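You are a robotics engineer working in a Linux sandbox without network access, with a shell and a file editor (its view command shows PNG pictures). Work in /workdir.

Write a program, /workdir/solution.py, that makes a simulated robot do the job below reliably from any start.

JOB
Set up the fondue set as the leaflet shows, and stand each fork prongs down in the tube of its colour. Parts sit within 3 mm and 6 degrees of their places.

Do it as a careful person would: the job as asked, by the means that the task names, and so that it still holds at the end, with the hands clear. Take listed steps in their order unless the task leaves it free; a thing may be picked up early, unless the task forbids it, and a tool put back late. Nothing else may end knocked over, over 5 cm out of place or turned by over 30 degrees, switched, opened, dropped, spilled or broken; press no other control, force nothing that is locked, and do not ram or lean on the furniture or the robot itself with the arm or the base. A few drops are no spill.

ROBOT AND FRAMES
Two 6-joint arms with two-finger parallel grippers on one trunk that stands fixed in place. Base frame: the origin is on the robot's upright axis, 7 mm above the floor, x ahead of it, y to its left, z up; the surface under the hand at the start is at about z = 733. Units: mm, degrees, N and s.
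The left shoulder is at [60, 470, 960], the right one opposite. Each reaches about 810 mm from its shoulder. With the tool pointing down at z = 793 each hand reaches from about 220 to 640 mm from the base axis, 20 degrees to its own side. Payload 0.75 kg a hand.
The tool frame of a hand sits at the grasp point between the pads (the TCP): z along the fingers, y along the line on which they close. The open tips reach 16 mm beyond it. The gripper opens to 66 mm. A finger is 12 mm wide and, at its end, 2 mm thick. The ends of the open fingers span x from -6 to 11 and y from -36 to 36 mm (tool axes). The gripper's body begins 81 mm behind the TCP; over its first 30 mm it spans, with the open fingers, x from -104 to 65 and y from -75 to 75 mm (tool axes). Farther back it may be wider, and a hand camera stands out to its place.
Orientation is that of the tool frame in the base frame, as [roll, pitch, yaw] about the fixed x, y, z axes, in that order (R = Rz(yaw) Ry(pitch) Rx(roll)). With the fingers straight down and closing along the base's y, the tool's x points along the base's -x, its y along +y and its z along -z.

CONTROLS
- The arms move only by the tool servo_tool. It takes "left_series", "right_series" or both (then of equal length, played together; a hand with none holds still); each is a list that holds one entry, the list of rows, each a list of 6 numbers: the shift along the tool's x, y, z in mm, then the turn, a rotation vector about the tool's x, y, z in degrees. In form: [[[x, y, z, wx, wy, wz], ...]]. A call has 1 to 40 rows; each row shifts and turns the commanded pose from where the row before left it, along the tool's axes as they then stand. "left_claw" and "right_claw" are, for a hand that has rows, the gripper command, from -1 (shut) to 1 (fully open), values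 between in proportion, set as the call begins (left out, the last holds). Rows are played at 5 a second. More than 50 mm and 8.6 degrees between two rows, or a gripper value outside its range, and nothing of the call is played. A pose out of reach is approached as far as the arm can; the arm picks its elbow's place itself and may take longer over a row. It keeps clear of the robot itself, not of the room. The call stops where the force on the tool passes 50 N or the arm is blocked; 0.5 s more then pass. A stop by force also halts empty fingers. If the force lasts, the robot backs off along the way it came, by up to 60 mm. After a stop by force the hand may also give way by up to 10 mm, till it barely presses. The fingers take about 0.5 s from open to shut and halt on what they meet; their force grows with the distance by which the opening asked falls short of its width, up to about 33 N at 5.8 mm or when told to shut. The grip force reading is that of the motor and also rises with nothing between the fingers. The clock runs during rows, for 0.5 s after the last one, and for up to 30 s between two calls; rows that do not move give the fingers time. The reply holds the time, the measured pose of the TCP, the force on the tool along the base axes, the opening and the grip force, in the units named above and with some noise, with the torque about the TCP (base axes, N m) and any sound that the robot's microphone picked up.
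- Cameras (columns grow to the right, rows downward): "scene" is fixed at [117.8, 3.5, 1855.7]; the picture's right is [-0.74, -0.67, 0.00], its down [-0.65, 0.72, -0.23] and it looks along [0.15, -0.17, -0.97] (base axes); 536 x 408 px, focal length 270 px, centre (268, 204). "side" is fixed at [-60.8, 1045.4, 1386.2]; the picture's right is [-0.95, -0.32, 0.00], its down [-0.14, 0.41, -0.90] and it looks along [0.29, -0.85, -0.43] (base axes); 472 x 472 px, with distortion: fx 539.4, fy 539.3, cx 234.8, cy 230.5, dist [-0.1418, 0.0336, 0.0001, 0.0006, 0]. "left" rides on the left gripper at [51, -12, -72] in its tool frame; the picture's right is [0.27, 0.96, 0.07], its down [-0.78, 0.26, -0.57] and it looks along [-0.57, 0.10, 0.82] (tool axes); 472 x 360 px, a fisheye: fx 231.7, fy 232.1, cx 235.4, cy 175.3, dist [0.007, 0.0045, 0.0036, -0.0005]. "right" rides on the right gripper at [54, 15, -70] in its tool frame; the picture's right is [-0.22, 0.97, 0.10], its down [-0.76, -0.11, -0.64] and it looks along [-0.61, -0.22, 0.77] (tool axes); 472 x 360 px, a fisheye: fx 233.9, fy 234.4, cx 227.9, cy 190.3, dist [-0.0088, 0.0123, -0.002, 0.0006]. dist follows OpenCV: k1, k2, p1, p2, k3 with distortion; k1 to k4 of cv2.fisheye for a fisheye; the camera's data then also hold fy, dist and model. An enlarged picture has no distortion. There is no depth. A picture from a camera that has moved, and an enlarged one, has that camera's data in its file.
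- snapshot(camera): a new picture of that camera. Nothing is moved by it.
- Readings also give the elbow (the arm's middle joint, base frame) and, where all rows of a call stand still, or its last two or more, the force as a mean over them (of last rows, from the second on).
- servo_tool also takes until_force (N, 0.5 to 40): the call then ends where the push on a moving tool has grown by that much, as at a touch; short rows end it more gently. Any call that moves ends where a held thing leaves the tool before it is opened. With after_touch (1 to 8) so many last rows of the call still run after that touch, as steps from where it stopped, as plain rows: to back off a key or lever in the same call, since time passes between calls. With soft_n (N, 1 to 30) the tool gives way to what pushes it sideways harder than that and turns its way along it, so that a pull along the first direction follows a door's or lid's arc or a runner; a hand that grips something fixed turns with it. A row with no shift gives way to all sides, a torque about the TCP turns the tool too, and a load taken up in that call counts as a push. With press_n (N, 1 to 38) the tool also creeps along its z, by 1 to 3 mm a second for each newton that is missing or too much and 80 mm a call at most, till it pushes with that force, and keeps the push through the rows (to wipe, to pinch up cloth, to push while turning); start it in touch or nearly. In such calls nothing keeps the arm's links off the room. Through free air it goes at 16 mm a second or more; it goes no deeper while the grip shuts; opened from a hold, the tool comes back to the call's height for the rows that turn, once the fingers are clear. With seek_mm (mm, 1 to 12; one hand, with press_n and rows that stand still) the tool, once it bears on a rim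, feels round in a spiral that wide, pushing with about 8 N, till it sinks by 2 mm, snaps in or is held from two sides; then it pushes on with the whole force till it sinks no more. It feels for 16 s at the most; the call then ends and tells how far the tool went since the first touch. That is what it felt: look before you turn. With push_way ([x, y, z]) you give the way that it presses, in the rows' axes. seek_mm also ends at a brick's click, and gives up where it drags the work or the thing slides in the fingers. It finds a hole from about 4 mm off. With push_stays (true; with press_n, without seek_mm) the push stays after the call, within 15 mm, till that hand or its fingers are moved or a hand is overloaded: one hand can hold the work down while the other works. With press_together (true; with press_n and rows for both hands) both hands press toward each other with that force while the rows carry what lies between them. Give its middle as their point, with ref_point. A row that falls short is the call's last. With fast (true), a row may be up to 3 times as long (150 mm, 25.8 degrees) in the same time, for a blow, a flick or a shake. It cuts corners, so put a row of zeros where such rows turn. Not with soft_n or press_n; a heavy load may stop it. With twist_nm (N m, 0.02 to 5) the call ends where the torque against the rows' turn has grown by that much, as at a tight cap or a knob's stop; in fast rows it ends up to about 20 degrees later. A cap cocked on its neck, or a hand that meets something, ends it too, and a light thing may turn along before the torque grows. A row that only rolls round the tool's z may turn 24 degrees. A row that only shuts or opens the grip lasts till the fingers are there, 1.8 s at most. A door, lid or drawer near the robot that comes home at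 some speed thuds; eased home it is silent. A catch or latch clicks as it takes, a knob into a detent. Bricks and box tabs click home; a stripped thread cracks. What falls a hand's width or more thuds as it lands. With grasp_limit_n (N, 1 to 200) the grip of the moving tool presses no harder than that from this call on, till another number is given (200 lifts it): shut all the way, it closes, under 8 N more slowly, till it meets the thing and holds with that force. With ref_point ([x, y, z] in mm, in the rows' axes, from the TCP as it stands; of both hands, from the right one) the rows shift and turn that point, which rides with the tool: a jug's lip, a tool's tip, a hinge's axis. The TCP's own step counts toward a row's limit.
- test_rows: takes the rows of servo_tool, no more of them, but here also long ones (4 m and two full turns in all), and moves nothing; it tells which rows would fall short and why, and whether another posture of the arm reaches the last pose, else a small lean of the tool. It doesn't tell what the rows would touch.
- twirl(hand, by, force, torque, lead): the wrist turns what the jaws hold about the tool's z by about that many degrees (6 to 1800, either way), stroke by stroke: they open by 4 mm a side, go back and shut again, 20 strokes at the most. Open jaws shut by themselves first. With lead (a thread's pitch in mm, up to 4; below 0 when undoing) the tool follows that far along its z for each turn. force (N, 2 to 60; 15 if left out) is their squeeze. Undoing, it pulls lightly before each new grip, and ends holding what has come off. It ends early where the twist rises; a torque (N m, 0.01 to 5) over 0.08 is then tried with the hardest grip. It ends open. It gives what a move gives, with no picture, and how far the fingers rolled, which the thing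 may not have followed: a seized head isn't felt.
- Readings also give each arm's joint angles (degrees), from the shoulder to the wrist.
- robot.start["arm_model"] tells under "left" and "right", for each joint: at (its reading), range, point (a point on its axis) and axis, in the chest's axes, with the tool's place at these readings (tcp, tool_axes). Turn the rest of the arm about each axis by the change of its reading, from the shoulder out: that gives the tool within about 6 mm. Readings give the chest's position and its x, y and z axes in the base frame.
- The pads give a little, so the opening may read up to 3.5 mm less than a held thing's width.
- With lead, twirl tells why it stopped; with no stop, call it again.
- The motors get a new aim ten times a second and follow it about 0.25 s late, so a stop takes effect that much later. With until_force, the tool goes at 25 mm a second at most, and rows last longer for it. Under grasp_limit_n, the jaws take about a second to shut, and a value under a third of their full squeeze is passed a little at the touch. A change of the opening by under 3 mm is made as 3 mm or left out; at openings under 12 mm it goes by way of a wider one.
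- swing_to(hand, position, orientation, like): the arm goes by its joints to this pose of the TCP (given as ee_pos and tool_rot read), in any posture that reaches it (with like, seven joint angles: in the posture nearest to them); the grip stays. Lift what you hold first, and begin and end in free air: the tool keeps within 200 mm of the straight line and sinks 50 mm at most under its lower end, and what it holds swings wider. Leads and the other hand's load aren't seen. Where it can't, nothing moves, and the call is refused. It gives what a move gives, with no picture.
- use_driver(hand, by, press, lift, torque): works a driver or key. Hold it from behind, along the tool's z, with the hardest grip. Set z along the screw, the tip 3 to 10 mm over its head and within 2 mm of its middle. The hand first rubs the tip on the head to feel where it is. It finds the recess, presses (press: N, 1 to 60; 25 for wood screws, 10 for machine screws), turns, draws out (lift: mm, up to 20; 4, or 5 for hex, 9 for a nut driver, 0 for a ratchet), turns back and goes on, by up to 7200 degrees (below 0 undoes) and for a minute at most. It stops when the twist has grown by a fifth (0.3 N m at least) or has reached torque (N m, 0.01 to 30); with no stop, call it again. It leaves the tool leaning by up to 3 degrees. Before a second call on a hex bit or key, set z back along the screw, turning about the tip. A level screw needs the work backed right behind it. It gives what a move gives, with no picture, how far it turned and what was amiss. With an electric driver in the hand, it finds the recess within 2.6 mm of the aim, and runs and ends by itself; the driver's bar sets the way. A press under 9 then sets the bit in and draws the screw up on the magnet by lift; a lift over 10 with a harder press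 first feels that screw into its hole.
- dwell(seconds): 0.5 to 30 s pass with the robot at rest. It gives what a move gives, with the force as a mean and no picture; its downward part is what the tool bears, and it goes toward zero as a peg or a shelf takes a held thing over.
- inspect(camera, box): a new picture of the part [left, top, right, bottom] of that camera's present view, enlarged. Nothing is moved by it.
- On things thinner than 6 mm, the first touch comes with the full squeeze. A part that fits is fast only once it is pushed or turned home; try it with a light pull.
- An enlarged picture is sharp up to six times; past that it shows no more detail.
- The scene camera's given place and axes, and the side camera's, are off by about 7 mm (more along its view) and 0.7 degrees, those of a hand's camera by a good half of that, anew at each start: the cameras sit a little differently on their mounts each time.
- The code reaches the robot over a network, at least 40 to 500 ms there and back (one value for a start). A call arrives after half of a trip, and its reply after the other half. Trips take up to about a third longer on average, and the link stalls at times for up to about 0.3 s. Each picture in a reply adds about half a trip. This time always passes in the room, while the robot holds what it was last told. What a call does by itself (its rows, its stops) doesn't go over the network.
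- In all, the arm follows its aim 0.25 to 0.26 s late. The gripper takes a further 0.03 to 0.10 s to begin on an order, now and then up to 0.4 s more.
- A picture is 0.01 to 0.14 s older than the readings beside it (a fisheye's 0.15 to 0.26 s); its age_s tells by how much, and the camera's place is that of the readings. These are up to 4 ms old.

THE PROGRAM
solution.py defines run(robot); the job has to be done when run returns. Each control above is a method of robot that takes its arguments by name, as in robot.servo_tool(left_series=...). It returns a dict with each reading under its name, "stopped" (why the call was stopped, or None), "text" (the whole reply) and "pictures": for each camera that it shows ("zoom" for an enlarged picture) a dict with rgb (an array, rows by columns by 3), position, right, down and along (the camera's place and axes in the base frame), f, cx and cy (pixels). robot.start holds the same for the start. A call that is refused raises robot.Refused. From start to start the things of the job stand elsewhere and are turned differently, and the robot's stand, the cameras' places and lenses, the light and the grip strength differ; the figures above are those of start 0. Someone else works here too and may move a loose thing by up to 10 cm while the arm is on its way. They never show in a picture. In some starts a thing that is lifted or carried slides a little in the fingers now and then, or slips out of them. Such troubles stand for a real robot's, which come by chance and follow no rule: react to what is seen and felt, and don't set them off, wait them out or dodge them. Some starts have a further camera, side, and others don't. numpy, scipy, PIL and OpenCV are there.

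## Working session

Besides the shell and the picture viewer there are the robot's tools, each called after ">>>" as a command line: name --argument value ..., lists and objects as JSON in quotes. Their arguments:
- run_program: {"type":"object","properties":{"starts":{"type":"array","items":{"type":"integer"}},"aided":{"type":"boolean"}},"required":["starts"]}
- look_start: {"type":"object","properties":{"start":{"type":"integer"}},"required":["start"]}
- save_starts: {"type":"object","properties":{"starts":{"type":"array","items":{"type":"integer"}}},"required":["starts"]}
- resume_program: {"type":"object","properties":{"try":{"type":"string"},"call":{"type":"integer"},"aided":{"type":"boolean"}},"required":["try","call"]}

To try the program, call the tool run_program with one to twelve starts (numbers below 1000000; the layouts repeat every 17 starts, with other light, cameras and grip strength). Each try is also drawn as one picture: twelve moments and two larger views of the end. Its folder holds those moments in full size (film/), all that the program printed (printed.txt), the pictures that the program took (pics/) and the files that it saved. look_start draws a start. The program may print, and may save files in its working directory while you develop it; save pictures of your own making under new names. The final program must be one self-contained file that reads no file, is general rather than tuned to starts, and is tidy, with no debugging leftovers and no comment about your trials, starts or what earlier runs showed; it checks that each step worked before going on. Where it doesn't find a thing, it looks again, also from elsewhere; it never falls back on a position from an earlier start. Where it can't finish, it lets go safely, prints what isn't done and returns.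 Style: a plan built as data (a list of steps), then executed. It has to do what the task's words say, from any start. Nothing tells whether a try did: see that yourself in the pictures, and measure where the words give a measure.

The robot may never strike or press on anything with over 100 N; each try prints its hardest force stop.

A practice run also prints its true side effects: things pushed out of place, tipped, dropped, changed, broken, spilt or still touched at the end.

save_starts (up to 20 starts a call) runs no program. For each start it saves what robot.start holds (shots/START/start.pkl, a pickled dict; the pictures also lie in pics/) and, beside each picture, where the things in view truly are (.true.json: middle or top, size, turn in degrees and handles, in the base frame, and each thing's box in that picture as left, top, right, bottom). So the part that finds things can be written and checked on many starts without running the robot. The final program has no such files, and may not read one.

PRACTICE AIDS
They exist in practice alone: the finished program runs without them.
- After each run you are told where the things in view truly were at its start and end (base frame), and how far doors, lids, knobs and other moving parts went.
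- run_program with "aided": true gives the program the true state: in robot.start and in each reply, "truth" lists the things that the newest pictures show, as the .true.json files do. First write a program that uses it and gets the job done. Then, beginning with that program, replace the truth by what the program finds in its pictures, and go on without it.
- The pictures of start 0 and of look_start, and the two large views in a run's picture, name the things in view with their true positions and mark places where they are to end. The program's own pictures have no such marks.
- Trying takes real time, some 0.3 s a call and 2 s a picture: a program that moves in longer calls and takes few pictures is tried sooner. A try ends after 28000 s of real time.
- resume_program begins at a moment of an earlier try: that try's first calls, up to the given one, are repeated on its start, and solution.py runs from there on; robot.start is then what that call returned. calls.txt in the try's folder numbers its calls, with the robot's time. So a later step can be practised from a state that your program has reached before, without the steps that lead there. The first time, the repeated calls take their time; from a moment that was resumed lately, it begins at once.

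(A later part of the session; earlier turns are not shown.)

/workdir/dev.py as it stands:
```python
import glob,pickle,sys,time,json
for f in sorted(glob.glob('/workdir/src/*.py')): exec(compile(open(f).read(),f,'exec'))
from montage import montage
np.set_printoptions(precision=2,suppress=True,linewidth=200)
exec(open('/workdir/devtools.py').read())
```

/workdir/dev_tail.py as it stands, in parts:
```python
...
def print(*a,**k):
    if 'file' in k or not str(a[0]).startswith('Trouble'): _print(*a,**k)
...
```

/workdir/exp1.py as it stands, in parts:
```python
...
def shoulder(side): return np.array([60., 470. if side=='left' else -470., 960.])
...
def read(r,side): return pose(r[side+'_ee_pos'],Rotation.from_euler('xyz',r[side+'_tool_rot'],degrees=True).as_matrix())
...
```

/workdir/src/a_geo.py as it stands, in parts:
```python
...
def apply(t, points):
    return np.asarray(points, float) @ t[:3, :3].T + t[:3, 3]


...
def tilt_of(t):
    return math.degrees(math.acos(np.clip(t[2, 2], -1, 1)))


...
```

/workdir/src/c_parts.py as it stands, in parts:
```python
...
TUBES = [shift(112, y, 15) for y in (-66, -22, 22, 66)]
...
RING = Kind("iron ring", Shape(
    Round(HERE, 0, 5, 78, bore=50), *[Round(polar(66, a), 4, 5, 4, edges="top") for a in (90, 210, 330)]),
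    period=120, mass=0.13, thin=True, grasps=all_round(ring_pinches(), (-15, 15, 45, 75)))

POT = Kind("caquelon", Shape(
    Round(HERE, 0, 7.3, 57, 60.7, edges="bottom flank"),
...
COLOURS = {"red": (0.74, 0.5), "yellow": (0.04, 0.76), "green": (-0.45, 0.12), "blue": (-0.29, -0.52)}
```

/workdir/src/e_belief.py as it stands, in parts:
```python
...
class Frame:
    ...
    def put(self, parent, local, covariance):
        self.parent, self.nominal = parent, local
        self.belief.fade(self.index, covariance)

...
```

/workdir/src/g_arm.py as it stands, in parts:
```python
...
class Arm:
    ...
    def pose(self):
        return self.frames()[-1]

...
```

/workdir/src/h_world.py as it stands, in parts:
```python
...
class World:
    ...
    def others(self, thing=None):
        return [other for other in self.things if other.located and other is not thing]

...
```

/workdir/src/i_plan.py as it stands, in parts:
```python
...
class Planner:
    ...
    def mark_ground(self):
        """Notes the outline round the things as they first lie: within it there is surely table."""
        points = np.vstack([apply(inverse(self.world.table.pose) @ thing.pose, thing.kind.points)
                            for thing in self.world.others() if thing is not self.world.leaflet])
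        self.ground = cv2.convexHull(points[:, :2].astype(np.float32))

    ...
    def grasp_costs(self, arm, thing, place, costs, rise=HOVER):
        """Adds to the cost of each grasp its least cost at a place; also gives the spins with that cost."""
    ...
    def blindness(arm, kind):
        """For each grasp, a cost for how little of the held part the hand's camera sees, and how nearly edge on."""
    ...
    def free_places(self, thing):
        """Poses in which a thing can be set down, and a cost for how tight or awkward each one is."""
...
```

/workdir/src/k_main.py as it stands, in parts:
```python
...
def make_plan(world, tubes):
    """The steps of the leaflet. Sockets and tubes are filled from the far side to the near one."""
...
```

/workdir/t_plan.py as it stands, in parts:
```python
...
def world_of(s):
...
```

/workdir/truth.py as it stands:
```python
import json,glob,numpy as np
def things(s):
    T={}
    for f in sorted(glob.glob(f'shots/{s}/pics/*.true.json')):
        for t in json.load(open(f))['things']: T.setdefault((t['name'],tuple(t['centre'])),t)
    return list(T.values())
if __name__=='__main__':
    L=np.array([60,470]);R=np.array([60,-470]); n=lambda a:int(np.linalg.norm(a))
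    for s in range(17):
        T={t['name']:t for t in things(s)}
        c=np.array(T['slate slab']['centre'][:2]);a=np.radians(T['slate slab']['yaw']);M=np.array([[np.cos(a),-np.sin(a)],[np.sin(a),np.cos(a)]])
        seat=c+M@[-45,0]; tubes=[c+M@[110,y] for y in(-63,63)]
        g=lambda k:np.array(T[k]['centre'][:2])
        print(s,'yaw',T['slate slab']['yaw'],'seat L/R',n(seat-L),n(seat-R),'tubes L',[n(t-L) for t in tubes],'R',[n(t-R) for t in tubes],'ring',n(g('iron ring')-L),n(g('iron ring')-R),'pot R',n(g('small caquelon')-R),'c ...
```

```bash
cd /workdir && cat src/g_arm.py; cat t_plan.py
```

```text
# ---------------------------------------------------------------------------
# The arms: kinematics, the shape of a hand, and moves that allow for soft joints
# ---------------------------------------------------------------------------

UPPER_ARM, UPPER_BEND, FOREARM, WRIST = 305.8, 11.27, 300.0, 199.7
JOINT_AXES = (2, 1, 1, 2, 1, 2)
JOINT_LIMITS = np.array([[-130, -65, 28, -160, 12, -166], [130, 67, 160, 160, 118, 166]])
JOINT_COMFORT = np.array([[-70, -35, 55, -70, 35, -115], [70, 52, 135, 70, 95, 115]])
TOLERANCES = np.array([0.5, 0.5, 0.8, 0.45, 0.45, 0.45])    # of a fine move, along and round the base axes

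# By how many degrees the joints trail their commands.
DROOP = np.array([0, -0.11, 0, 0, 0, 0])
FRICTION = np.array([0.2, 0.54, 0.22, 0.1, 0.15, 0.15])
SAG = np.array([0, 0.145, 0.073, 0.55, 0.3, 0])             # for each N m of the arm's own weight
COMPLIANCE = np.array([0.7, 0.68, 0.5, 2.0, 0.6, 9.2])      # for each N m of a load


def chain(q):
    """The frames of the six joints and of the tool, from the shoulder."""
    links = (turn(2, q[0]), turn(1, q[1] + UPPER_BEND), shift(z=UPPER_ARM) @ turn(1, q[2] - UPPER_BEND),
             shift(z=FOREARM) @ turn(2, q[3]), turn(1, q[4]), turn(2, q[5]), shift(z=WRIST))
    return np.array(list(itertools.accumulate(links, np.matmul)))


def solve(tools):
    """Joint angles for tool poses given from the shoulder; out of reach, the elbow is straight."""
    wrist = tools[..., :3, 3] - WRIST * tools[..., :3, 2]
    heading, out = np.arctan2(wrist[..., 1], wrist[..., 0]), np.hypot(wrist[..., 0], wrist[..., 1])
    cosine = np.clip(((wrist ** 2).sum(-1) - UPPER_ARM ** 2 - FOREARM ** 2) / (2 * UPPER_ARM * FOREARM), -1, 1)
    elbow = np.arccos(cosine)
    lean = np.arctan2(out, wrist[..., 2]) - np.arctan2(FOREARM * np.sin(elbow), UPPER_ARM + FOREARM * cosine)
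    ahead = np.stack([np.cos(heading), np.sin(heading), 0 * heading], -1)
    c, s = np.cos(lean + elbow)[..., None], np.sin(lean + elbow)[..., None]
    m = np.stack([c * ahead - s * UP, np.cross(UP, ahead), s * ahead + c * UP], -2) @ tools[..., :3, :3]
    q = [heading, lean, elbow, np.arctan2(m[..., 1, 2], m[..., 0, 2]), np.arccos(np.clip(m[..., 2, 2], -1, 1)),
         np.arctan2(m[..., 2, 1], -m[..., 2, 0])]
    return np.degrees(np.stack(q, -1)) + [0, -UPPER_BEND, UPPER_BEND, 0, 0, 0]


def strain(q, slack=0.0):
    """Zero in easy postures, 4 for each joint at its limit, and infinite beyond that and the slack."""
    over = np.maximum((q[..., None, :] - JOINT_COMFORT) / (JOINT_LIMITS - JOINT_COMFORT), 0).max(-2)
    allowed = ((q >= JOINT_LIMITS[0] - slack) & (q <= JOINT_LIMITS[1] + slack)).all(-1)
    return np.where(allowed, 4 * (over ** 2).sum(-1), np.inf)


def burden(q, mass):
    """Zero until the arm stretches so far that its shoulder has hardly the strength to lift it and its load."""
    upper, fore, roll, pitch = np.radians([q[..., 1] + UPPER_BEND, q[..., 1] + q[..., 2], q[..., 3], q[..., 4]])
    elbow = UPPER_ARM * np.sin(upper)
    wrist = elbow + FOREARM * np.sin(fore)
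    outward = np.sin(fore) * np.cos(pitch) + np.cos(fore) * np.sin(pitch) * np.cos(roll)
    torque = 0.00981 * (0.96 * elbow + 1.56 * wrist + 90 * outward + mass * (wrist + WRIST * outward + 30))
    return 1.6 * np.maximum(torque - 10.7, 0) ** 4


def torques(frames, point, mass, joints=6):
    """The torques with which the first joints bear a mass at a point."""
    levers = (np.cross(point - frames[:6, :3, 3], UP) * frames[range(6), :3, JOINT_AXES]).sum(1)
    return 0.00981 * mass * levers * (np.arange(6) < joints)


HAND_BODY = (Wedge((-76, -22, 35, -75, 75), (-101, -22, 35, -75, 75)),
             Wedge((-101, -36, 30, -30, 30), (-150, -32, 30, -30, 30)),
             Wedge((-81, -110, -36, -28, 28), (-140, -110, -36, -28, 28)),
             Wedge((-62, 35, 68, -30, 30), (-105, 35, 72, -30, 30)))
ARM_RADIUS = 45.0
HAND = Shape(*HAND_BODY, Round(HERE, -WRIST - 30, -150, ARM_RADIUS))
LINK = Shape(Round(HERE, -FOREARM - 40, 0, ARM_RADIUS))
MOUNT = Shape(Block((-300, -640, 700), (180, 640, 831)), *[Round(shift(60, y), 831, 1000, 80) for y in (-470, 470)])


def finger_wedges(opening, tip, root, edges=()):
    """The two fingers between a section at their tip and one further back."""
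    return [Wedge(*[(z, x0, x1, sign * (opening / 2 + y0), sign * (opening / 2 + y1))
                    for z, x0, x1, y0, y1 in (tip, root)], edges) for sign in (-1, 1)]


def seen_fingers(opening):
    """The fingers' ends as the camera on the same hand sees their edges."""
    return Shape(*finger_wedges(opening, (14.94, -1.24, 8.81, -0.16, 1.48), (-30, -18, 17.5, 4.54, 21.6),
                                ((0, 4), (1, 5), (2, 6), (0, 1))))


@functools.lru_cache(None)
def whole_fingers(opening):
    middle = (-30, -18, 21, 3.5, 21.6)
    return Shape(*finger_wedges(opening, (FINGER_TIP, -2.7, 8.7, 0, 1.8), middle),
                 *finger_wedges(opening, middle, (-76, -25, 30, 4, 25)))


@functools.lru_cache(None)
def hand_points(opening):
    """Points on a hand, each with the room that it should be given."""
    solids = whole_fingers(opening).solids
    points = np.vstack([solid.surface(7 if solid in solids[:2] else 17) for solid in solids + HAND_BODY])
    return points, np.clip(0.15 * (FINGER_TIP - 8 - points[:, 2]), 0, 6)


class Trouble(Exception):
    """A step didn't go as planned."""


class NoWay(Trouble):
    """An arm can't get somewhere, and hasn't moved."""


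class Friction:
    """For each joint, a filter of the middle and the half width of its lag, beyond what the model gives."""

    def __init__(self):
        self.mean, self.covariance = np.zeros((6, 2)), np.tile(np.diag([0.15, 0.1]) ** 2, (6, 1, 1))

    @property
    def plausible(self):
        """Whether the lag is no more than friction and load can explain."""
        return np.abs(self.mean).sum(1).max() < 1.5

    def loosen(self, middle, width):
        self.covariance[:, 0, 0] += np.square(middle)
        self.covariance[:, 1, 1] += np.square(width)

    def lag(self, slack):
        return self.mean[:, 0] + slack * self.mean[:, 1]

    def spill(self, slack):
        return self.covariance[:, 0] + slack[:, None] * self.covariance[:, 1]

    def variance(self, slack):
        return (self.spill(slack) * np.c_[np.ones(6), slack]).sum(1)

    def learn(self, slack, miss, noise):
        spill = self.spill(slack)
        gain = spill * ((np.abs(slack) > 0.9) / (self.variance(slack) + noise ** 2))[:, None]
        self.mean += gain * miss[:, None]
        self.covariance -= gain[:, :, None] * spill[:, None]


class Arm:
    """One arm. As a frame, it is the tool's pose by the joint readings and their believed offsets."""

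    def __init__(self, robot, belief, side):
        self.robot, self.belief, self.side = robot, belief, side
        self.sign = 1 if side == "left" else -1
        self.shoulder = shift(60, 470 * self.sign, 960)
        self.base = Frame(belief, None, self.shoulder, loose((8, 8, 2.5, 0.15, 0.15, 0.15)))
        self.offsets = belief.allot(6)
        belief.fade(self.offsets, np.diag([1.2, 0.5, 0.5, 3, 3, 3.5]) ** 2)
        self.wobble = loose((0.25, 0.25, 0.25, 0.08, 0.08, 0.08))
        self.hand = Frame(belief, self, HERE, self.wobble)
        self.joints, self.opening, self.claw, self.held, self.mass = np.zeros(6), WIDEST, WIDEST, None, 0.0
        self.note(robot.start)
        self.lens = robot.start["pictures"][side]
        mount = inverse(self.shoulder @ chain(self.joints)[-1]) @ camera_pose(self.lens)
        self.camera = Frame(belief, self.hand, mount, loose((3, 3, 5, 0.5, 0.5, 0.5)))
        self.command, self.slack, self.friction = self.joints.copy(), np.zeros(6), Friction()
        self.parked, self.settled = False, True
        self.haste = 1.0            # the share of its full speed at which it travels
        self.source = None          # the frame in which, and the pose at which, it took up what it holds
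        self.ceiling = -np.inf      # the height from which the hand came straight down to where it is

    def note(self, reply):
        """Takes the readings out of a reply."""
        rotation = Rotation.from_euler("xyz", reply[self.side + "_tool_rot"], degrees=True).as_matrix()
        self.note_tool(pose(reply[self.side + "_ee_pos"], rotation))
        self.opening = reply[self.side + "_opening"]

    def note_tool(self, tool):
        joints = solve(inverse(self.shoulder) @ tool)
        self.belief.fade(self.hand.index, self.wobble, math.exp(-norm(joints - self.joints) / 20))
        self.joints = joints

    def frames(self):
        return self.base.pose @ chain(self.joints + self.belief.mean[self.offsets])

    @property
    def pose(self):
        return self.frames()[-1]

    @property
    def empty(self):
        """Whether the fingers have shut on nothing."""
        return self.opening < 1.2

    @property
    def pace(self):
        """The millimetres that it travels in a row."""
        return 36 * self.haste / (1 + 0.3 * bool(self.held) + 5 * self.mass)

    def slopes(self):
        slopes = self.base.slopes()
        slopes[:, self.offsets] = np.transpose([adjoint(f)[:, 3 + k] for f, k in zip(self.frames(), JOINT_AXES)])
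        return slopes

    def joints_for(self, tools):
        """The readings at which the hand truly has these poses."""
        return solve(inverse(self.base.pose) @ tools @ inverse(self.hand.local)) - self.belief.mean[self.offsets]

    def allows(self, path):
        """Which postures are about within the joints' limits, or at least no farther beyond them than it is now."""
        low, high = np.minimum(JOINT_LIMITS[0] - 6, self.joints - 2), np.maximum(JOINT_LIMITS[1] + 6, self.joints + 2)
        return ((path >= low) & (path <= high)).all(-1)

    def tool_at(self, joints):
        return self.base.pose @ chain(joints + self.belief.mean[self.offsets])[-1] @ self.hand.local

    def links_at(self, tools):
        """Points along the middle of the forearm and the wrist, for these poses of the hand."""
        heading, lean = np.radians(self.joints_for(tools)[..., :2] + [0, UPPER_BEND]).T
        elbows = self.shoulder[:3, 3] + UPPER_ARM * np.c_[np.sin(lean) * np.cos(heading),
                                                          np.sin(lean) * np.sin(heading), np.cos(lean)]
        wrists = tools[:, :3, 3] - WRIST * tools[:, :3, 2]
        return np.concatenate([np.linspace(elbows, wrists, 10, axis=1), (wrists + 35 * tools[:, :3, 2])[:, None]], 1)

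    def body(self):
        """The fingers, the hand and the forearm, as shapes with their poses."""
        return [(whole_fingers(round(self.opening)), self.hand.pose), (HAND, self.hand.pose), (LINK, self.frames()[3])]

    def claim(self):
        """The room that the other arm leaves to this one: with a load, it may still go up or down."""
        heights = (-90, -45, 0, 45) if self.held else (0,)
        return [(shape, shift(z=z) @ place) for shape, place in self.body() for z in heights]

    def fisheye(self, points):
        """The pixels of the hand's camera at which points of the base frame show."""
        seen = apply(inverse(self.camera.pose), points)
        angle = np.arctan2(np.hypot(seen[:, 0], seen[:, 1]), seen[:, 2])
        return unit(seen[:, :2]) * angle[:, None] * self.lens["f"] + [self.lens["cx"], self.lens["cy"]]

    def faces(self, points):
        """Which points, given in the tool's frame, lie in the field of the hand's camera."""
        pixels, size = self.fisheye(apply(self.hand.pose, points)), self.lens["rgb"].shape[1::-1]
        return ((pixels > 50) & (pixels < np.subtract(size, 50))).all(1)

    def lag(self, q, slack):
        """How far the command stands ahead of joints that are pushed forward (slack 1), back (-1) or not at all."""
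        frames = chain(q)
        elbow, wrist, tool = frames[2, :3, 3], frames[4, :3, 3], frames[-1]
        own = (torques(frames, elbow / 2, 0.8, 2) + torques(frames, (elbow + wrist) / 2, 1.1, 3)
               + torques(frames, wrist + 90 * tool[:3, 2], 1.0))
        load = torques(frames, apply(tool @ self.held.local, self.held.shape.middle), self.mass) if self.held else 0
        friction = FRICTION + 0.07 * abs(own) + 0.3 * COMPLIANCE * abs(load)
        return DROOP + SAG * own + COMPLIANCE * load + slack * friction + self.friction.lag(slack)

    def load(self, mass):
        """Tells the arm what it bears from now on."""
        before, self.mass = self.lag(self.joints, self.slack), mass
        change = self.lag(self.joints, self.slack) - before
        self.friction.loosen(0.4 * change, 0.1 * change)

    def swing(self, tool):
        """Goes by the joints to a pose as the readings give it."""
        q = solve(inverse(self.shoulder) @ tool)
        like = np.insert(q * [-self.sign, 1, 1, -self.sign, 1, -self.sign], 2, 0)
        angles = Rotation.from_matrix(tool[:3, :3]).as_euler("xyz", degrees=True)
        reply = self.robot.swing_to(hand=self.side, position=tool[:3, 3].tolist(), orientation=angles.tolist(),
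                                    like=like.tolist())
        self.command, self.slack, self.friction, self.settled = q, np.sign(q - self.joints), Friction(), False
        self.note(reply)
        if reply["stopped"]:
            self.command = self.joints
            raise Trouble(f"the {self.side} arm was stopped ({reply['stopped']})")

    def regain(self):
        """Swings to where it is, which makes the command known again after a move that was cut short."""
        self.friction = Friction()
        self.command = self.joints + self.lag(self.joints, np.zeros(6))
        with contextlib.suppress(Trouble, self.robot.Refused):
            self.swing(self.shoulder @ chain(self.command)[-1])
        self.slack = np.zeros(6)

    def play(self, commands, **options):
        """Sends joint commands as rows; a long step between two of them is split."""
        tools = [chain(self.command)[-1]]
        for before, after in zip([self.command, *commands], commands):
            distance, angle = gap(tools[-1], chain(after)[-1])
            count = int(max(distance / 45, angle / 7.5)) + 1
            tools += [chain(q)[-1] for q in np.linspace(before, after, count + 1)[1:]]
        moves = [inverse(a) @ b for a, b in zip(tools, tools[1:])]
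        rows = [np.r_[move[:3, 3], to_rotvec(move)].tolist() for move in moves]
        options[self.side + "_claw"], self.settled = 2 * self.claw / WIDEST - 1, False
        for first in range(0, len(rows), 40):
            reply = self.robot.servo_tool(**{self.side + "_series": [rows[first:first + 40]]}, **options)
            self.note(reply)
            if reply["stopped"] or "out of reach" in reply["text"]:
                self.haste = 0.7
                self.regain()
                raise Trouble(f"the {self.side} arm was stopped ({reply['stopped'] or 'out of reach'})")
        self.command = commands[-1]
        if self.held and self.empty:
            raise Trouble(f"the {self.held.name} has left the {self.side} hand")

    def follow(self, path, free=True):
        """Moves through joint readings, one for each row. In free air this teaches the friction
        of all joints; near a touch, only that of a shoulder that lifts."""
        slacks = np.clip(np.diff([self.joints, *path], axis=0) / 0.02, -1, 1)
        commands = [q + self.lag(q, slack) for q, slack in zip(path, slacks)]
        if np.abs(slacks[0] - self.slack)[:3].max() > 0.6:
            commands.insert(0, self.joints + self.lag(self.joints, 0.8 * slacks[0]))
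        far = 1 - math.exp(-norm(path[-1] - self.joints) / 30)
        self.friction.loosen(0.04 + 0.1 * far, 0.01 + 0.03 * far)
        self.parked = False
        self.play(commands)
        self.slack = slacks[-1]
        telling = self.slack if free else np.minimum(self.slack, 0) * [0, 1, 0, 0, 0, 0]
        self.friction.learn(telling, self.command - self.joints - self.lag(self.joints, self.slack), 0.12 + 0.15 * far)

    def straight(self, tool, pace=12.0):
        """Moves the hand straight to a pose, by about so many millimetres a row."""
        start = self.hand.pose
        distance, angle = gap(start, tool)
        shares = eased(int(max(distance / pace, angle / 3)) + 1)
        path = self.joints_for(np.array([blend(start, tool, share) for share in shares]))
        if not self.allows(path).all():
            raise NoWay(f"the {self.side} arm can't go straight there")
        self.follow(path)

    def creep(self, tool, point, prices, free):
        """A short move that brings a point of the hand to its place. The three large joints never stop
        just where they should, so each one moves only if that is worth its price."""
        wanted, spot = self.joints_for(tool) - self.joints, apply(self.hand.pose, point)
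        effects = np.transpose([np.r_[np.radians(np.cross(f[:3, k], spot - f[:3, 3])), f[:3, k]]
                                for f, k in zip(self.frames(), JOINT_AXES)]) / TOLERANCES[:, None]
        options, lifting = [], 25 * (self.mass * burden(self.joints, self.mass) > 1.3)
        for moving in itertools.product((False, True), repeat=3):
            used, change = np.array([*moving, True, True, True]), np.zeros(6)
            change[used] = np.linalg.lstsq(effects[:, used], effects @ wanted, rcond=None)[0]
            price = np.dot(moving, prices) + lifting * (change[1] < 0)
            options.append((norm(effects @ (change - wanted)) ** 2 + price, moving, change))
        change = min(options, key=lambda option: option[:2])[2]
        self.follow(self.joints + eased(int(gap(self.hand.pose, tool)[0] / 3) + 1)[:, None] * change, free)

    def offset(self, tool, point):
        """How far a point of the hand is from where it would be at this pose."""
        return apply(self.hand.pose, point) - apply(tool, point)

    def hover(self, tool, point, height, tolerance, rounds=8, free=True):
        """Comes to rest at a height over a pose, within the tolerance sideways."""
        for prices in np.outer(1.3 ** np.arange(rounds), (1.8, 1.0, 3.0)):
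            off = self.offset(tool, point)
            way = off[2] - height
            if norm(off[:2]) < tolerance and abs(way) < 1.5 and gap(self.hand.pose, tool)[1] < 0.6 + 0.6 * tolerance:
                break
            short = way if abs(way) < 1.2 else 0.15 * way * (way > 10)
            self.creep(shift(z=height + short) @ tool, point, prices, free)

    def sink(self, tool, point, floor=0.0):
        """Goes down to a height over a pose, or until it bears lightly on something; returns the height."""
        height, stalls, stride = self.offset(tool, point)[2], 0, 4.5
        while height > floor + 0.9 and stalls < 2:
            aim = max(height - stride, floor) - 2.5 * stalls
            self.creep(shift(z=aim) @ tool, point, (9, 0, 18), False)
            before, height = height, self.offset(tool, point)[2]
            if before - height < 0.3 * (before - aim):
                stalls += 1
            else:
                stalls, stride = 0, min(stride + 1.5, 10)
        if stalls:
            self.relax()
        return height

    def relax(self):
        """Stops pushing."""
        self.follow([self.joints], free=False)

    def grip(self, opening, rows=3, **options):
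        self.claw = float(np.clip(opening, 0, WIDEST))
        self.play([self.command] * rows, **options)


def eased(count):
    """Shares of a way, one for each row, that begin and end gently."""
    if count < 3:
        return np.arange(1, count + 1) / count
    speeds = np.minimum(np.minimum(np.arange(count + 2), np.arange(count + 2)[::-1]) + 0.6, 2.6)
    return np.cumsum(speeds) / speeds.sum()
exec(open('dev.py').read())
import truth
def world_of(s):
    st=pickle.load(open(f'shots/{s}/start.pkl','rb'))
    class R: start=st
    w=World(R); T=truth.things(s); z=[t for t in T if t['name']=='slate slab'][0]['foot_top_z'][0]; w.table.nominal=shift(z=z); w.belief.covariance*=1e-3
    free={k.name:[t for t in w.things if t.kind is k] for k in NAMES.values()}
    for t in T:
        k=NAMES.get(t['name'])
        if not k or not free[k.name]: continue
        if k is FORK: P=flat(*t['centre'],t['yaw'])@turn(1,-90)
        else: P=flat(*t['centre'],t['yaw'])
        P=P@shift(*-np.array(CENTRE[k.name])); P[2,3]=z+(6 if k is FORK else 12 if k is RING else 5 if k is LEG else 0)
        free[k.name].pop().put(w.table,inverse(w.table.pose)@P,np.zeros((6,6)))
    for a in w.arms: a.joints=solve(inverse(a.shoulder)@flat(230,a.sign*680,1080,a.sign*50)@turn(1,180)); a.parked=True
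    return w
if __name__=='__main__':
  for s in map(int,sys.argv[1:]):
    w=world_of(s); P=Planner(w); P.mark_ground(); S=w.slab.pose; t0=time.time(); line=''
    for st in make_plan(w,dict(zip(COLOURS,TUBES))):
        out=[]; th=next(p for p in st.parts if not p.seated); th.seated=True; rise=st.depth+25
        if not th.located: line+=' ?'; continue
        for _ in range(3):
            try: m=P.move_for(th,S@st.place,rise)
            except Trouble as e: out.append('NONE'); break
            a=m.arm; q0=a.joints; t1=th.pose@m.spin@m.grasp.at; k=[g is m.grasp for g in th.kind.grasps].index(True); rows=''; target=S@st.place
            try:
                a.opening=a.claw=m.grasp.opening; r=P.route(a,shift(z=HOVER)@t1)
                o=w.other_arm(a)
                if o.held:
                    a.joints=a.joints_for(t1); a.held=th; th.put(a.hand,inverse(m.grasp.at),np.zeros((6,6))); o.held=None; o.joints=o.joints_for(shift(z=HOVER)@o.hand.pose); P.route(o,Worker.parking(o)); o.joints=o.joints_for(Worker.parking(o))
                a.joints=a.joints_for(shift(z=HOVER)@t1); a.held=th; a.opening=m.grasp.width; a.claw=0; th.put(a.hand,inverse(m.grasp.at),np.zeros((6,6)))
                target=m.spot if m.spot is not None and False else P.place_for(a,m.spot@th.kind.turns,25) if m.spot is not None else P.place_for(a,target@th.kind.turns,rise)
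                r2=P.route(a,shift(z=rise if m.spot is None else 25)@target@m.grasp.at)
            except Trouble as e: rows='NOROUTE'
            t=inverse(m.grasp.at)[:3,3]
            out.append('%s%.0f%s'%(a.side[0],m.cost,rows)+('(%.0f)'%(np.degrees(np.arctan2(t[2]-12,3-t[0])),) if th.kind is FORK and m.spot is None else ''))
            if th.kind.mass>.1: out[-1]+='[%.1f %.1f d%d]'%(burden(a.joints_for(t1),th.kind.mass),burden(a.joints_for(target@m.grasp.at),th.kind.mass),k%11)
            if m.spot is not None and False: a.joints=a.joints_for(target@m.grasp.at); continue
            a.held=None; a.joints=q0; th.put(w.table,inverse(w.table.pose)@target,np.zeros((6,6)))
            if m.spot is None: break
        line+=' '+'>'.join(out)
    print(s,S[:2,3].round(),round(yaw_of(S)),line.replace(', ',','),'t%.0f'%(time.time()-t0),flush=True)
```

```bash
cd /workdir && sed -i 's/th.kind.mass),k%11)/th.kind.mass),k%11)+("w" if th.kind is RING and k%44>=22 else "")+("P" if m.spot is not None and tilt_of(m.spot)>2 and th.kind is RING else "")/' t_plan.py && (timeout 560 python3 t_plan.py 0 1 2 3 4 5 6 7 8 > /tmp/p1.txt 2>&1 & timeout 560 python3 t_plan.py 9 10 11 12 13 14 15 16 > /tmp/p2.txt 2>&1; wait; cat /tmp/p1.txt /tmp/p2.txt)
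```

```text
0 [ 468. -141.] 60  r2 r2 r1 r1 r1 r0 l5[0.0 0.3 d4]P>r0[0.0 0.0 d5] r1[0.0 0.0 d6] l5>r1(25) l2(16) l4(-0) l1(-0) t32
1 [549. -80.] -78  r3 r3 r3 r6 r1 r0 l22[0.0 8.5 d2]P>r3[0.0 1.5 d3] r2[0.0 0.3 d8] r2(41) l4>r0(16) l4>r0(16) l4>r0(8) t35
2 [560. -86.] -77  r2 r3 r2 r8 r1 r0 l26[0.0 0.4 d4]w>r14[0.0 1.8 d3]w r3[0.0 1.2 d8] l5>r0(16) r0(16) l4>r0(8) l4>r0(8) t34
3 [547. -91.] 177  r8>r4 r4 l10>r5 r9 r1 r0 l25[0.0 0.0 d5]w>r14[0.0 2.2 d3]w r2[0.0 0.6 d8] l1(16) l1(16) l3(8) l6>r0(8) t29
4 [ 515. -206.] -113  r1 r2 r1 r1 r0 r0 l20[0.7 7.4 d2]P>r1[0.0 0.0 d5] r2[0.3 0.3 d6] l5>r0(8) l4>r0(25) l4>r0(8) l4>r0(8) t48
5 [ 527. -100.] -85  r2 r3 l5>r1 r3 r1 r0 l13[0.0 4.3 d3]P>r2[0.0 0.9 d3] r4[0.7 1.4 d3] l4>r0(16) l4>r0(8) l4>r0(8) l5>r0(8) t37
6 [547. -30.] -83  r6>l2 r7 r2 r10>l6 r4 r1 l8[1.8 1.4 d2] r14[0.9 0.5 d7]>l7[1.8 1.8 d8] l4>r0(25) l5>r0(16) l4>r0(8) l4>r0(8) t45
7 [ 634. -161.] -107  r17 r7 r7>r2 r12 r6 r1 l50[6.6 0.3 d2]w>r20[0.0 0.0 d5]wP>r9[0.0 6.8 d2] r16[0.0 0.0 d5]>r12[0.0 10.2 d8] l5>r1(33) l5>r0(25) l6>r1(-0) l5>r0(16) t39
8 [553. -72.] -84  r9>r5 r4 r3 r9 r3 r0 l16[0.0 13.2 d2] r7[0.0 0.0 d6]>r3[0.0 1.4 d8] l4>r0(16) l4>r0(16) l4>r0(8) l4>r0(8) t19
9 [ 534. -162.] -38  r3 r2 r2 r1 r0 r0 l18[4.6 3.1 d3]P>r0[0.0 0.0 d5] r2[0.5 0.0 d6] l5>r1(25) l6>r1(8) l5>r1(8) l4>r0(16) t42
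10 [ 589. -117.] -91  r6 r4 r3 r9 r2 r0 l39[6.2 0.1 d7]w>r15[0.0 0.0 d5]wP>r4[0.0 1.2 d2] r38[29.4 0.0 d8]>r4[0.0 1.8 d8] l5>r0(16) l4>r0(16) l4>r0(8) l4>r0(8) t38
11 [603. -80.] -89  r18>l14 r11 r5 r22 r6 r1 l37[0.0 0.0 d5]w>r25[0.0 0.0 d5]wP>r14[0.0 11.9 d2] r23[0.0 0.0 d5]>r19[0.0 17.2 d8] l4>r0(25) l4>r0(16) l4>r0(8) l4>r0(8) t41
12 [ 593. -117.] -89  r7 r4 r3 r12 r3 r0 l29[1.3 0.0 d5]w>r15[0.0 0.0 d5]wP>r4[0.0 1.5 d2] r4[0.0 2.2 d8] l5>r0(25) l4>r0(16) l4>r0(8) l4>r0(8) t39
13 [ 582. -120.] -106  r6 r4 r3 r6 r4 r0 l20[3.8 2.9 d2]P>r4[0.0 1.4 d2] r8[0.0 0.0 d5]>r4[0.0 2.0 d8] l4>r0(16) l4>r0(25) l4>r0(16) l4>r0(16) t29
14 [538. -55.] -168  r8 r5 l12>l8 r16 r1 r1 l33[0.0 0.3 d4]w>r17[0.0 0.0 d5]wP>r6[0.0 3.7 d2] r5[0.0 4.1 d8] l3(-0) l1(8) l4(-0) l4>r0(8) t34
15 [555. -44.] -91  l3 r7 r7>r2 r13 r5 r1 l12[0.0 4.8 d8] r13[0.0 9.6 d8] l4>r0(16) l4>r0(16) l6>r0(16) l4>r0(8) t36
16 [ 549. -128.] -108  r5 r3 l6>r2 r3 r2 r0 l14[3.6 0.9 d2]P>r2[0.0 0.2 d7] r4[1.6 0.8 d8] r4(41) l4>r0(25) l4>r0(8) l4>r0(8) t31
```

```bash
cd /workdir && cat t_ring.py | head -50; python3 t_ring.py '03[246]' | tail -70; ls shots/2 shots/2/pics
```

```text
import glob,re,sys
L=(-56, -47, -38, -27, -14, 0, 14, 27, 38, 47, 56)
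for f in sorted(glob.glob('runs/%s_start*/log.txt'%sys.argv[1])):
    out=[];cur=None
    for l in open(f):
        if 'MOVE' in l:
            cur=None
            if 'iron' in l:
                g=int(re.search(r'grasp (\d+)',l)[1]); cur=dict(t='%s%s%d'%(l.split()[5][0],'DS'[g%44>=22],abs(L[g%11])),st=0,tilts=[]); out.append(cur)
        elif cur:
            if ' sink ' in l and cur['st']==0: cur['z']=float(l.split()[-1].strip('[]') or l.split()[-2])
            if 'grip 0 ->' in l: cur['st']=1; cur['F']=float(l.split()[-1])
            elif ' grip ' in l: cur['st']=2
            if cur['st']==1 and 'iron ring tilt' in l and not cur['tilts']: cur['tilts'].append(re.search(r'tilt (\S+)',l)[1])
            if 'left the tool' in l: cur['tilts'].append('SLIP')
    print(f[5:8],f[14:-8],'%.0fN'%max([c.get('F',0) for c in out]+[0]),' '.join('%s/%+.0f:%s'%(c['t'],c.get('z',9),','.join(c['tilts'])) for c in out))
032 18 25N lS14/-1:0.8 rS27/+2:2.1
032 20 33N lS0/-0:2.4 rS38/+1:3.7,SLIP rS38/+2:2.7
032 21 33N lS27/+0:0.8 rS0/+1:0.9
032 25 33N lS0/-0:2.8 rS38/+2:2.3
032 27 33N lS38/-0:0.1 rS38/+3:1.7
032 28 26N lS0/+1:0.3 rS38/+1:1.7
032 29 33N lS14/-1:14.6 rS38/+2:1.0
032 30 32N lS38/-0:1.7 rS38/+2:2.3
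032 31 24N lS14/-0:0.1 rS38/+2:1.2
032 32 29N lS14/-1:0.4 rS27/+1:0.1
032 33 31N lS27/-0:0.2 rS27/+2:SLIP rS27/+2:SLIP rS27/+2:0.8
032 34 33N lS0/-1:4.2 rS14/+1:1.8
034 19 33N lS14/-0:8.3 rS38/+1:0.8
034 22 33N lS14/-0:0.6 rS27/+2:SLIP rS27/+2:0.2
034 23 33N lS47/-1:2.0
034 24 33N lS38/-0:1.2 rS38/+2:2.1
034 25 33N lS0/+0:3.3 rS14/+2:0.1
034 26 26N lS38/+1:1.6 rS14/+1:3.2
034 27 33N lS38/-2:0.3 rS38/+9: rS38/+2:2.0
034 28 26N lS0/-1:0.2 rS38/+1:2.4
034 35 33N lS0/-1:1.0 rS38/+2:4.7
034 36 22N lS14/+0:0.1 rS38/+2:0.2
036 37 33N lS0/+0:0.1 rS38/+2:0.5
036 38 33N lS27/+2:0.4 rS14/+2:2.9
036 39 33N lS0/-1:2.5 rS27/+2:4.0
036 40 23N lS38/+1:3.2
036 41 32N lS38/+0:0.3 rS38/+2:0.5
036 45 33N lS0/+1:1.5 rS38/+1:1.8
036 46 33N lS14/-1:SLIP lS27/-0:SLIP lS27/-0:SLIP lS38/-0:SLIP lS38/+0:SLIP lS38/+1:SLIP
036 47 23N lS38/-2:0.1 rS38/+3:0.2
036 48 30N lS14/-0:1.7 rS38/+2:2.5
036 49 25N lS38/-1:0.8
036 50 23N lS27/-1:0.8 rS27/+2:SLIP rS27/+2:SLIP rS27/+2:SLIP rS38/+2:SLIP rS38/+2:SLIP rS38/+2:SLIP
036 51 33N lS0/-1:0.3 rS14/+2:0.2
shots/2:
pics
start.pkl

shots/2/pics:
000_left.json
000_left.png
000_left.true.json
000_right.json
000_right.png
000_right.true.json
000_scene.json
000_scene.png
000_scene.true.json
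000_side.json
000_side.png
000_side.true.json
```

```bash
cd /workdir && cat > t_map.py <<'EOF'
exec(open('t_plan.py').read().split("if __name__")[0])
def draw(w,extra=(),title=''):
    im=np.full((330,640,3),255,np.uint8)
    px=lambda p: np.c_[320-p[:,1]*0.5,(850-p[:,0])*0.5].astype(np.int32)
    P=Planner(w); P.mark_ground()
    cv2.polylines(im,[px(P.ground[:,0])],True,(200,200,200))
    for t in w.others():
        c={'iron ring':(0,0,255),'caquelon':(0,140,255),'slab':(90,90,90),'fork':(0,160,0)}.get(t.kind.name,(200,100,0))
        for x,y in px(apply(t.pose,t.kind.points)):
            if 0<=x<640 and 0<=y<330: im[y,x]=c
    for a in w.arms:
        c=px(a.shoulder[None,:2,3])[0]
        for r in (550,650): cv2.circle(im,tuple(map(int,c)),int(r*.5),(255,200,200))
    for e in extra:
        for x,y in px(apply(e,RING.points)):
            if 0<=x<640 and 0<=y<330: im[y,x]=(255,0,255)
    cv2.putText(im,title,(5,20),0,0.7,(0,0,0),2)
    return im
if __name__=='__main__':
    ims=[draw(world_of(int(s)),title=s) for s in sys.argv[1:]]
    while len(ims)%2: ims.append(ims[0]*0)
    cv2.imwrite('/tmp/map.png',np.vstack([np.hstack(ims[i:i+2]) for i in range(0,len(ims),2)]))
EOF
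python3 t_map.py 2 3 7 10 11 12 14 4
```

```text
(no output)
```

View /tmp/map.png

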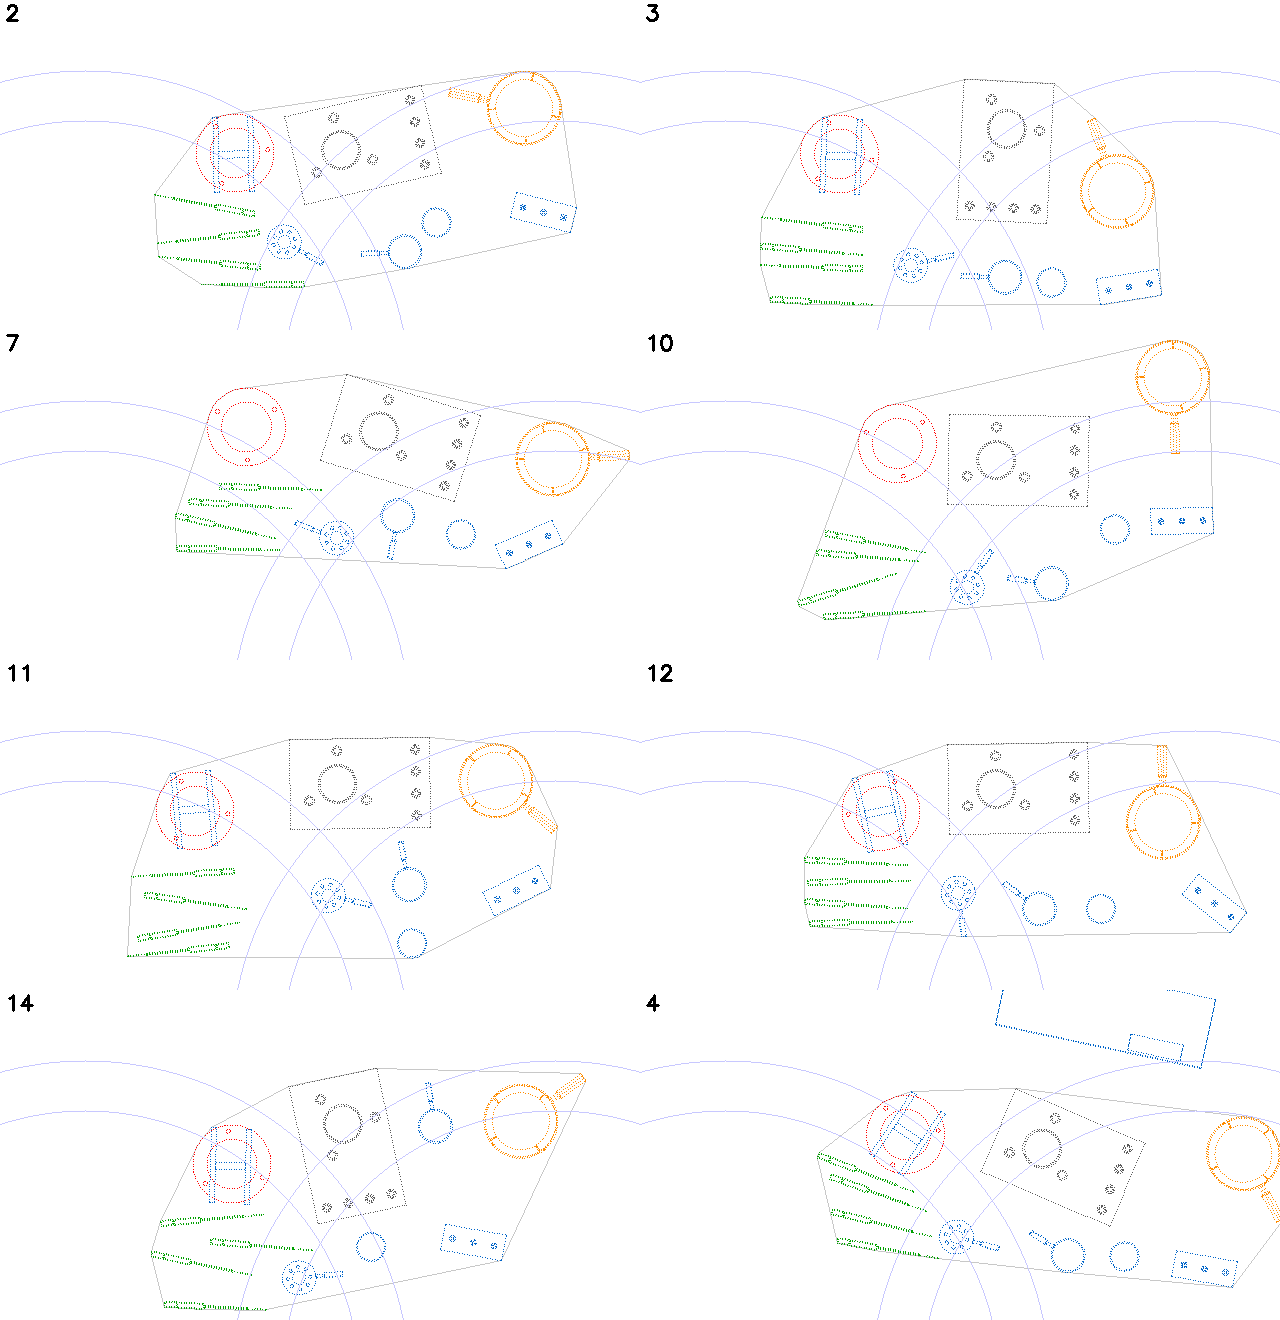

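```bash
cd /workdir && cat > t_rp.py <<'EOF'
exec(open('t_map.py').read().split("if __name__=='__main__':\n    ims")[0])
np.set_printoptions(linewidth=200,precision=1,suppress=True)
def ready(s):
    w=world_of(s); P=Planner(w); P.mark_ground(); S=w.slab.pose
    for st in make_plan(w,dict(zip(COLOURS,TUBES))):
        th=next(p for p in st.parts if not p.seated)
        if th.kind is RING: return w,P,st
        th.seated=True; th.put(w.slab,st.place,np.zeros((6,6)))
if __name__=='__main__':
  ims=[]
  for s in map(int,sys.argv[1:]):
    w,P,st=ready(s); th=w.ring; own=np.array([g.cost for g in RING.grasps]); R,L=w.arms
    c=P.grasp_costs(L,th,th.pose,own)[0]
    print(s,'pick'); print(c.reshape(4,2,22)[:,0])
    print('blind',P.blindness(L,RING).reshape(4,2,22)[0,0])
    for a in w.arms: print('put',a.side,P.grasp_costs(a,th,w.slab.pose@st.place,P.blindness(a,RING),34)[0].reshape(4,2,22)[:,0].min(0))
    pl,co=P.free_places(th); pr=np.array([tilt_of(p)>2 for p in pl]); print(len(pl),pr.sum(),co[pr].min())
    ims.append(draw(w,pl[pr][::12],str(s)))
  while len(ims)%2: ims.append(ims[0]*0)
  cv2.imwrite('/tmp/map.png',np.vstack([np.hstack(ims[i:i+2]) for i in range(0,len(ims),2)]))
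EOF
python3 t_rp.py 2 11 3 14
```

```text
2 pick
[[ inf  inf 10.1  3.2  0.6  0.1  0.3  1.   1.9  inf  inf  inf  inf  1.7  0.8  0.3  0.1  0.5  3.5  inf  inf  inf]
 [ inf  inf  inf  inf  inf  inf  inf  inf  inf  inf  inf  inf  inf  inf  inf  inf  inf  inf  inf  inf  inf  inf]
 [ inf  inf  inf  inf  inf  inf  inf  inf  inf  inf  inf  inf  inf  inf  inf  inf  inf  inf  inf  inf  inf  inf]
 [ inf  inf  3.   7.2 21.   2.4  2.6  2.9  4.2  inf  inf  inf  inf  3.7  2.8  2.5  2.4 17.7  6.2  2.9  inf  inf]]
blind [6.7 3.2 1.3 0.8 1.3 1.3 1.3 1.2 1.2 1.1 0.7 6.7 3.6 1.5 0.5 0.5 0.6 0.6 0.6 0.4 0.1 0. ]
put right [ inf  inf  2.   2.6 11.7 23.2 10.5  2.1  0.4  inf  inf  inf  inf  1.7  3.3 13.  23.  10.7  3.3  1.8  inf  inf]
put left [ inf  inf 28.1  inf  inf  inf  inf  inf 25.7  inf  inf  inf  inf 29.1  inf  inf  inf  inf  inf 23.7  inf  inf]
326 98 0.9231109592651681
11 pick
[[ inf  inf  2.8  2.3  1.9  1.6  1.7  2.1  2.4  inf  inf  inf  inf  2.6  2.   1.7  1.6  1.9  2.2  2.5  inf  inf]
 [ inf  inf  7.4  2.2  0.9  0.3  0.1  0.5  1.3  inf  inf  inf  inf  0.9  0.5  0.1  0.   0.1  1.5  8.   inf  inf]
 [ inf  inf  inf  inf  inf  inf  inf  inf  inf  inf  inf  inf  inf  inf  inf  inf  inf  inf  inf  inf  inf  inf]
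 [ inf  inf  3.7  4.9 10.3 28.2  inf  inf  inf  inf  inf  inf  inf  inf  inf  inf 24.2  8.9  4.4  3.7  inf  inf]]
blind [7.3 3.9 2.  1.4 1.4 1.6 1.6 1.5 1.5 1.5 1.3 7.1 3.7 1.7 0.6 0.6 0.6 0.6 0.6 0.4 0.2 0.1]
put right [ inf  inf 13.3 33.8  inf  inf  inf 32.3 13.2  inf  inf  inf  inf 15.5 38.8  inf  inf  inf 29.4 11.4  inf  inf]
put left [ inf  inf  inf  inf  inf  inf  inf  inf 82.5  inf  inf  inf  inf  inf  inf  inf  inf  inf  inf 81.8  inf  inf]
937 217 0.9231109592651681
3 pick
[[ inf  inf  inf  inf  inf  inf  inf  inf  inf  inf  inf  inf  inf  inf  inf  inf  inf  inf  inf  inf  inf  inf]
 [ inf  inf  4.7  1.5  0.7  0.1  0.1  0.5  1.3  inf  inf  inf  inf  1.1  0.5  0.1  0.   0.1  0.9  4.6  inf  inf]
 [ inf  inf  5.4  4.   2.1  2.   3.6  4.1  5.3  inf  inf  inf  inf  5.2  4.   2.1  2.1  3.7  4.5  inf  inf  inf]
 [ inf  inf  6.4  7.5 13.  29.8  inf  inf  inf  inf  inf  inf  inf  inf  inf  inf 26.2 11.6  7.   6.4  inf  inf]]
blind [7.4 3.7 1.6 0.8 1.2 1.3 1.2 1.3 1.2 1.1 0.8 7.3 3.8 1.6 0.6 0.6 0.7 0.7 0.7 0.5 0.3 0. ]
put right [ inf  inf  1.9  3.2 12.  22.2  9.6  2.9  1.3  inf  inf  inf  inf  1.8  3.2 11.8 24.  10.6  3.3  0.7  inf  inf]
put left [inf inf inf inf inf inf inf inf inf inf inf inf inf inf inf inf inf inf inf inf inf inf]
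472 98 0.9231109592651681
14 pick
[[ inf  inf  2.2  1.6  2.2  2.1  2.1  2.3  3.2  inf  inf  inf  inf  3.4  2.4  2.   2.   2.2  1.7  2.3  inf  inf]
 [ inf  inf  2.6  1.1  0.5  0.   0.1  0.7  1.6  inf  inf  inf  inf  1.4  0.6  0.1  0.   0.1  0.5  2.6  inf  inf]
 [ inf  inf  inf  inf  inf  inf  inf  inf  inf  inf  inf  inf  inf  inf  inf  inf  inf  inf  inf  inf  inf  inf]
 [ inf  inf  7.6  8.8 13.8 27.9  inf  inf  inf  inf  inf  inf  inf  inf  inf  inf 24.9 12.5  8.3  7.5  inf  inf]]
blind [7.6 4.  2.  1.4 1.7 1.9 1.9 1.8 1.8 1.6 1.1 7.2 3.8 1.6 0.5 0.4 0.4 0.1 0.1 0.1 0.  0. ]
put right [ inf  inf  5.2 10.7  inf  inf  inf  8.6  3.   inf  inf  inf  inf  4.5 11.   inf  inf 34.5  9.7  4.2  inf  inf]
put left [ inf  inf  inf  inf  inf  inf  inf  inf 74.3  inf  inf  inf  inf 84.2  inf  inf  inf  inf  inf 65.8  inf  inf]
239 85 0.9231109592651681
```

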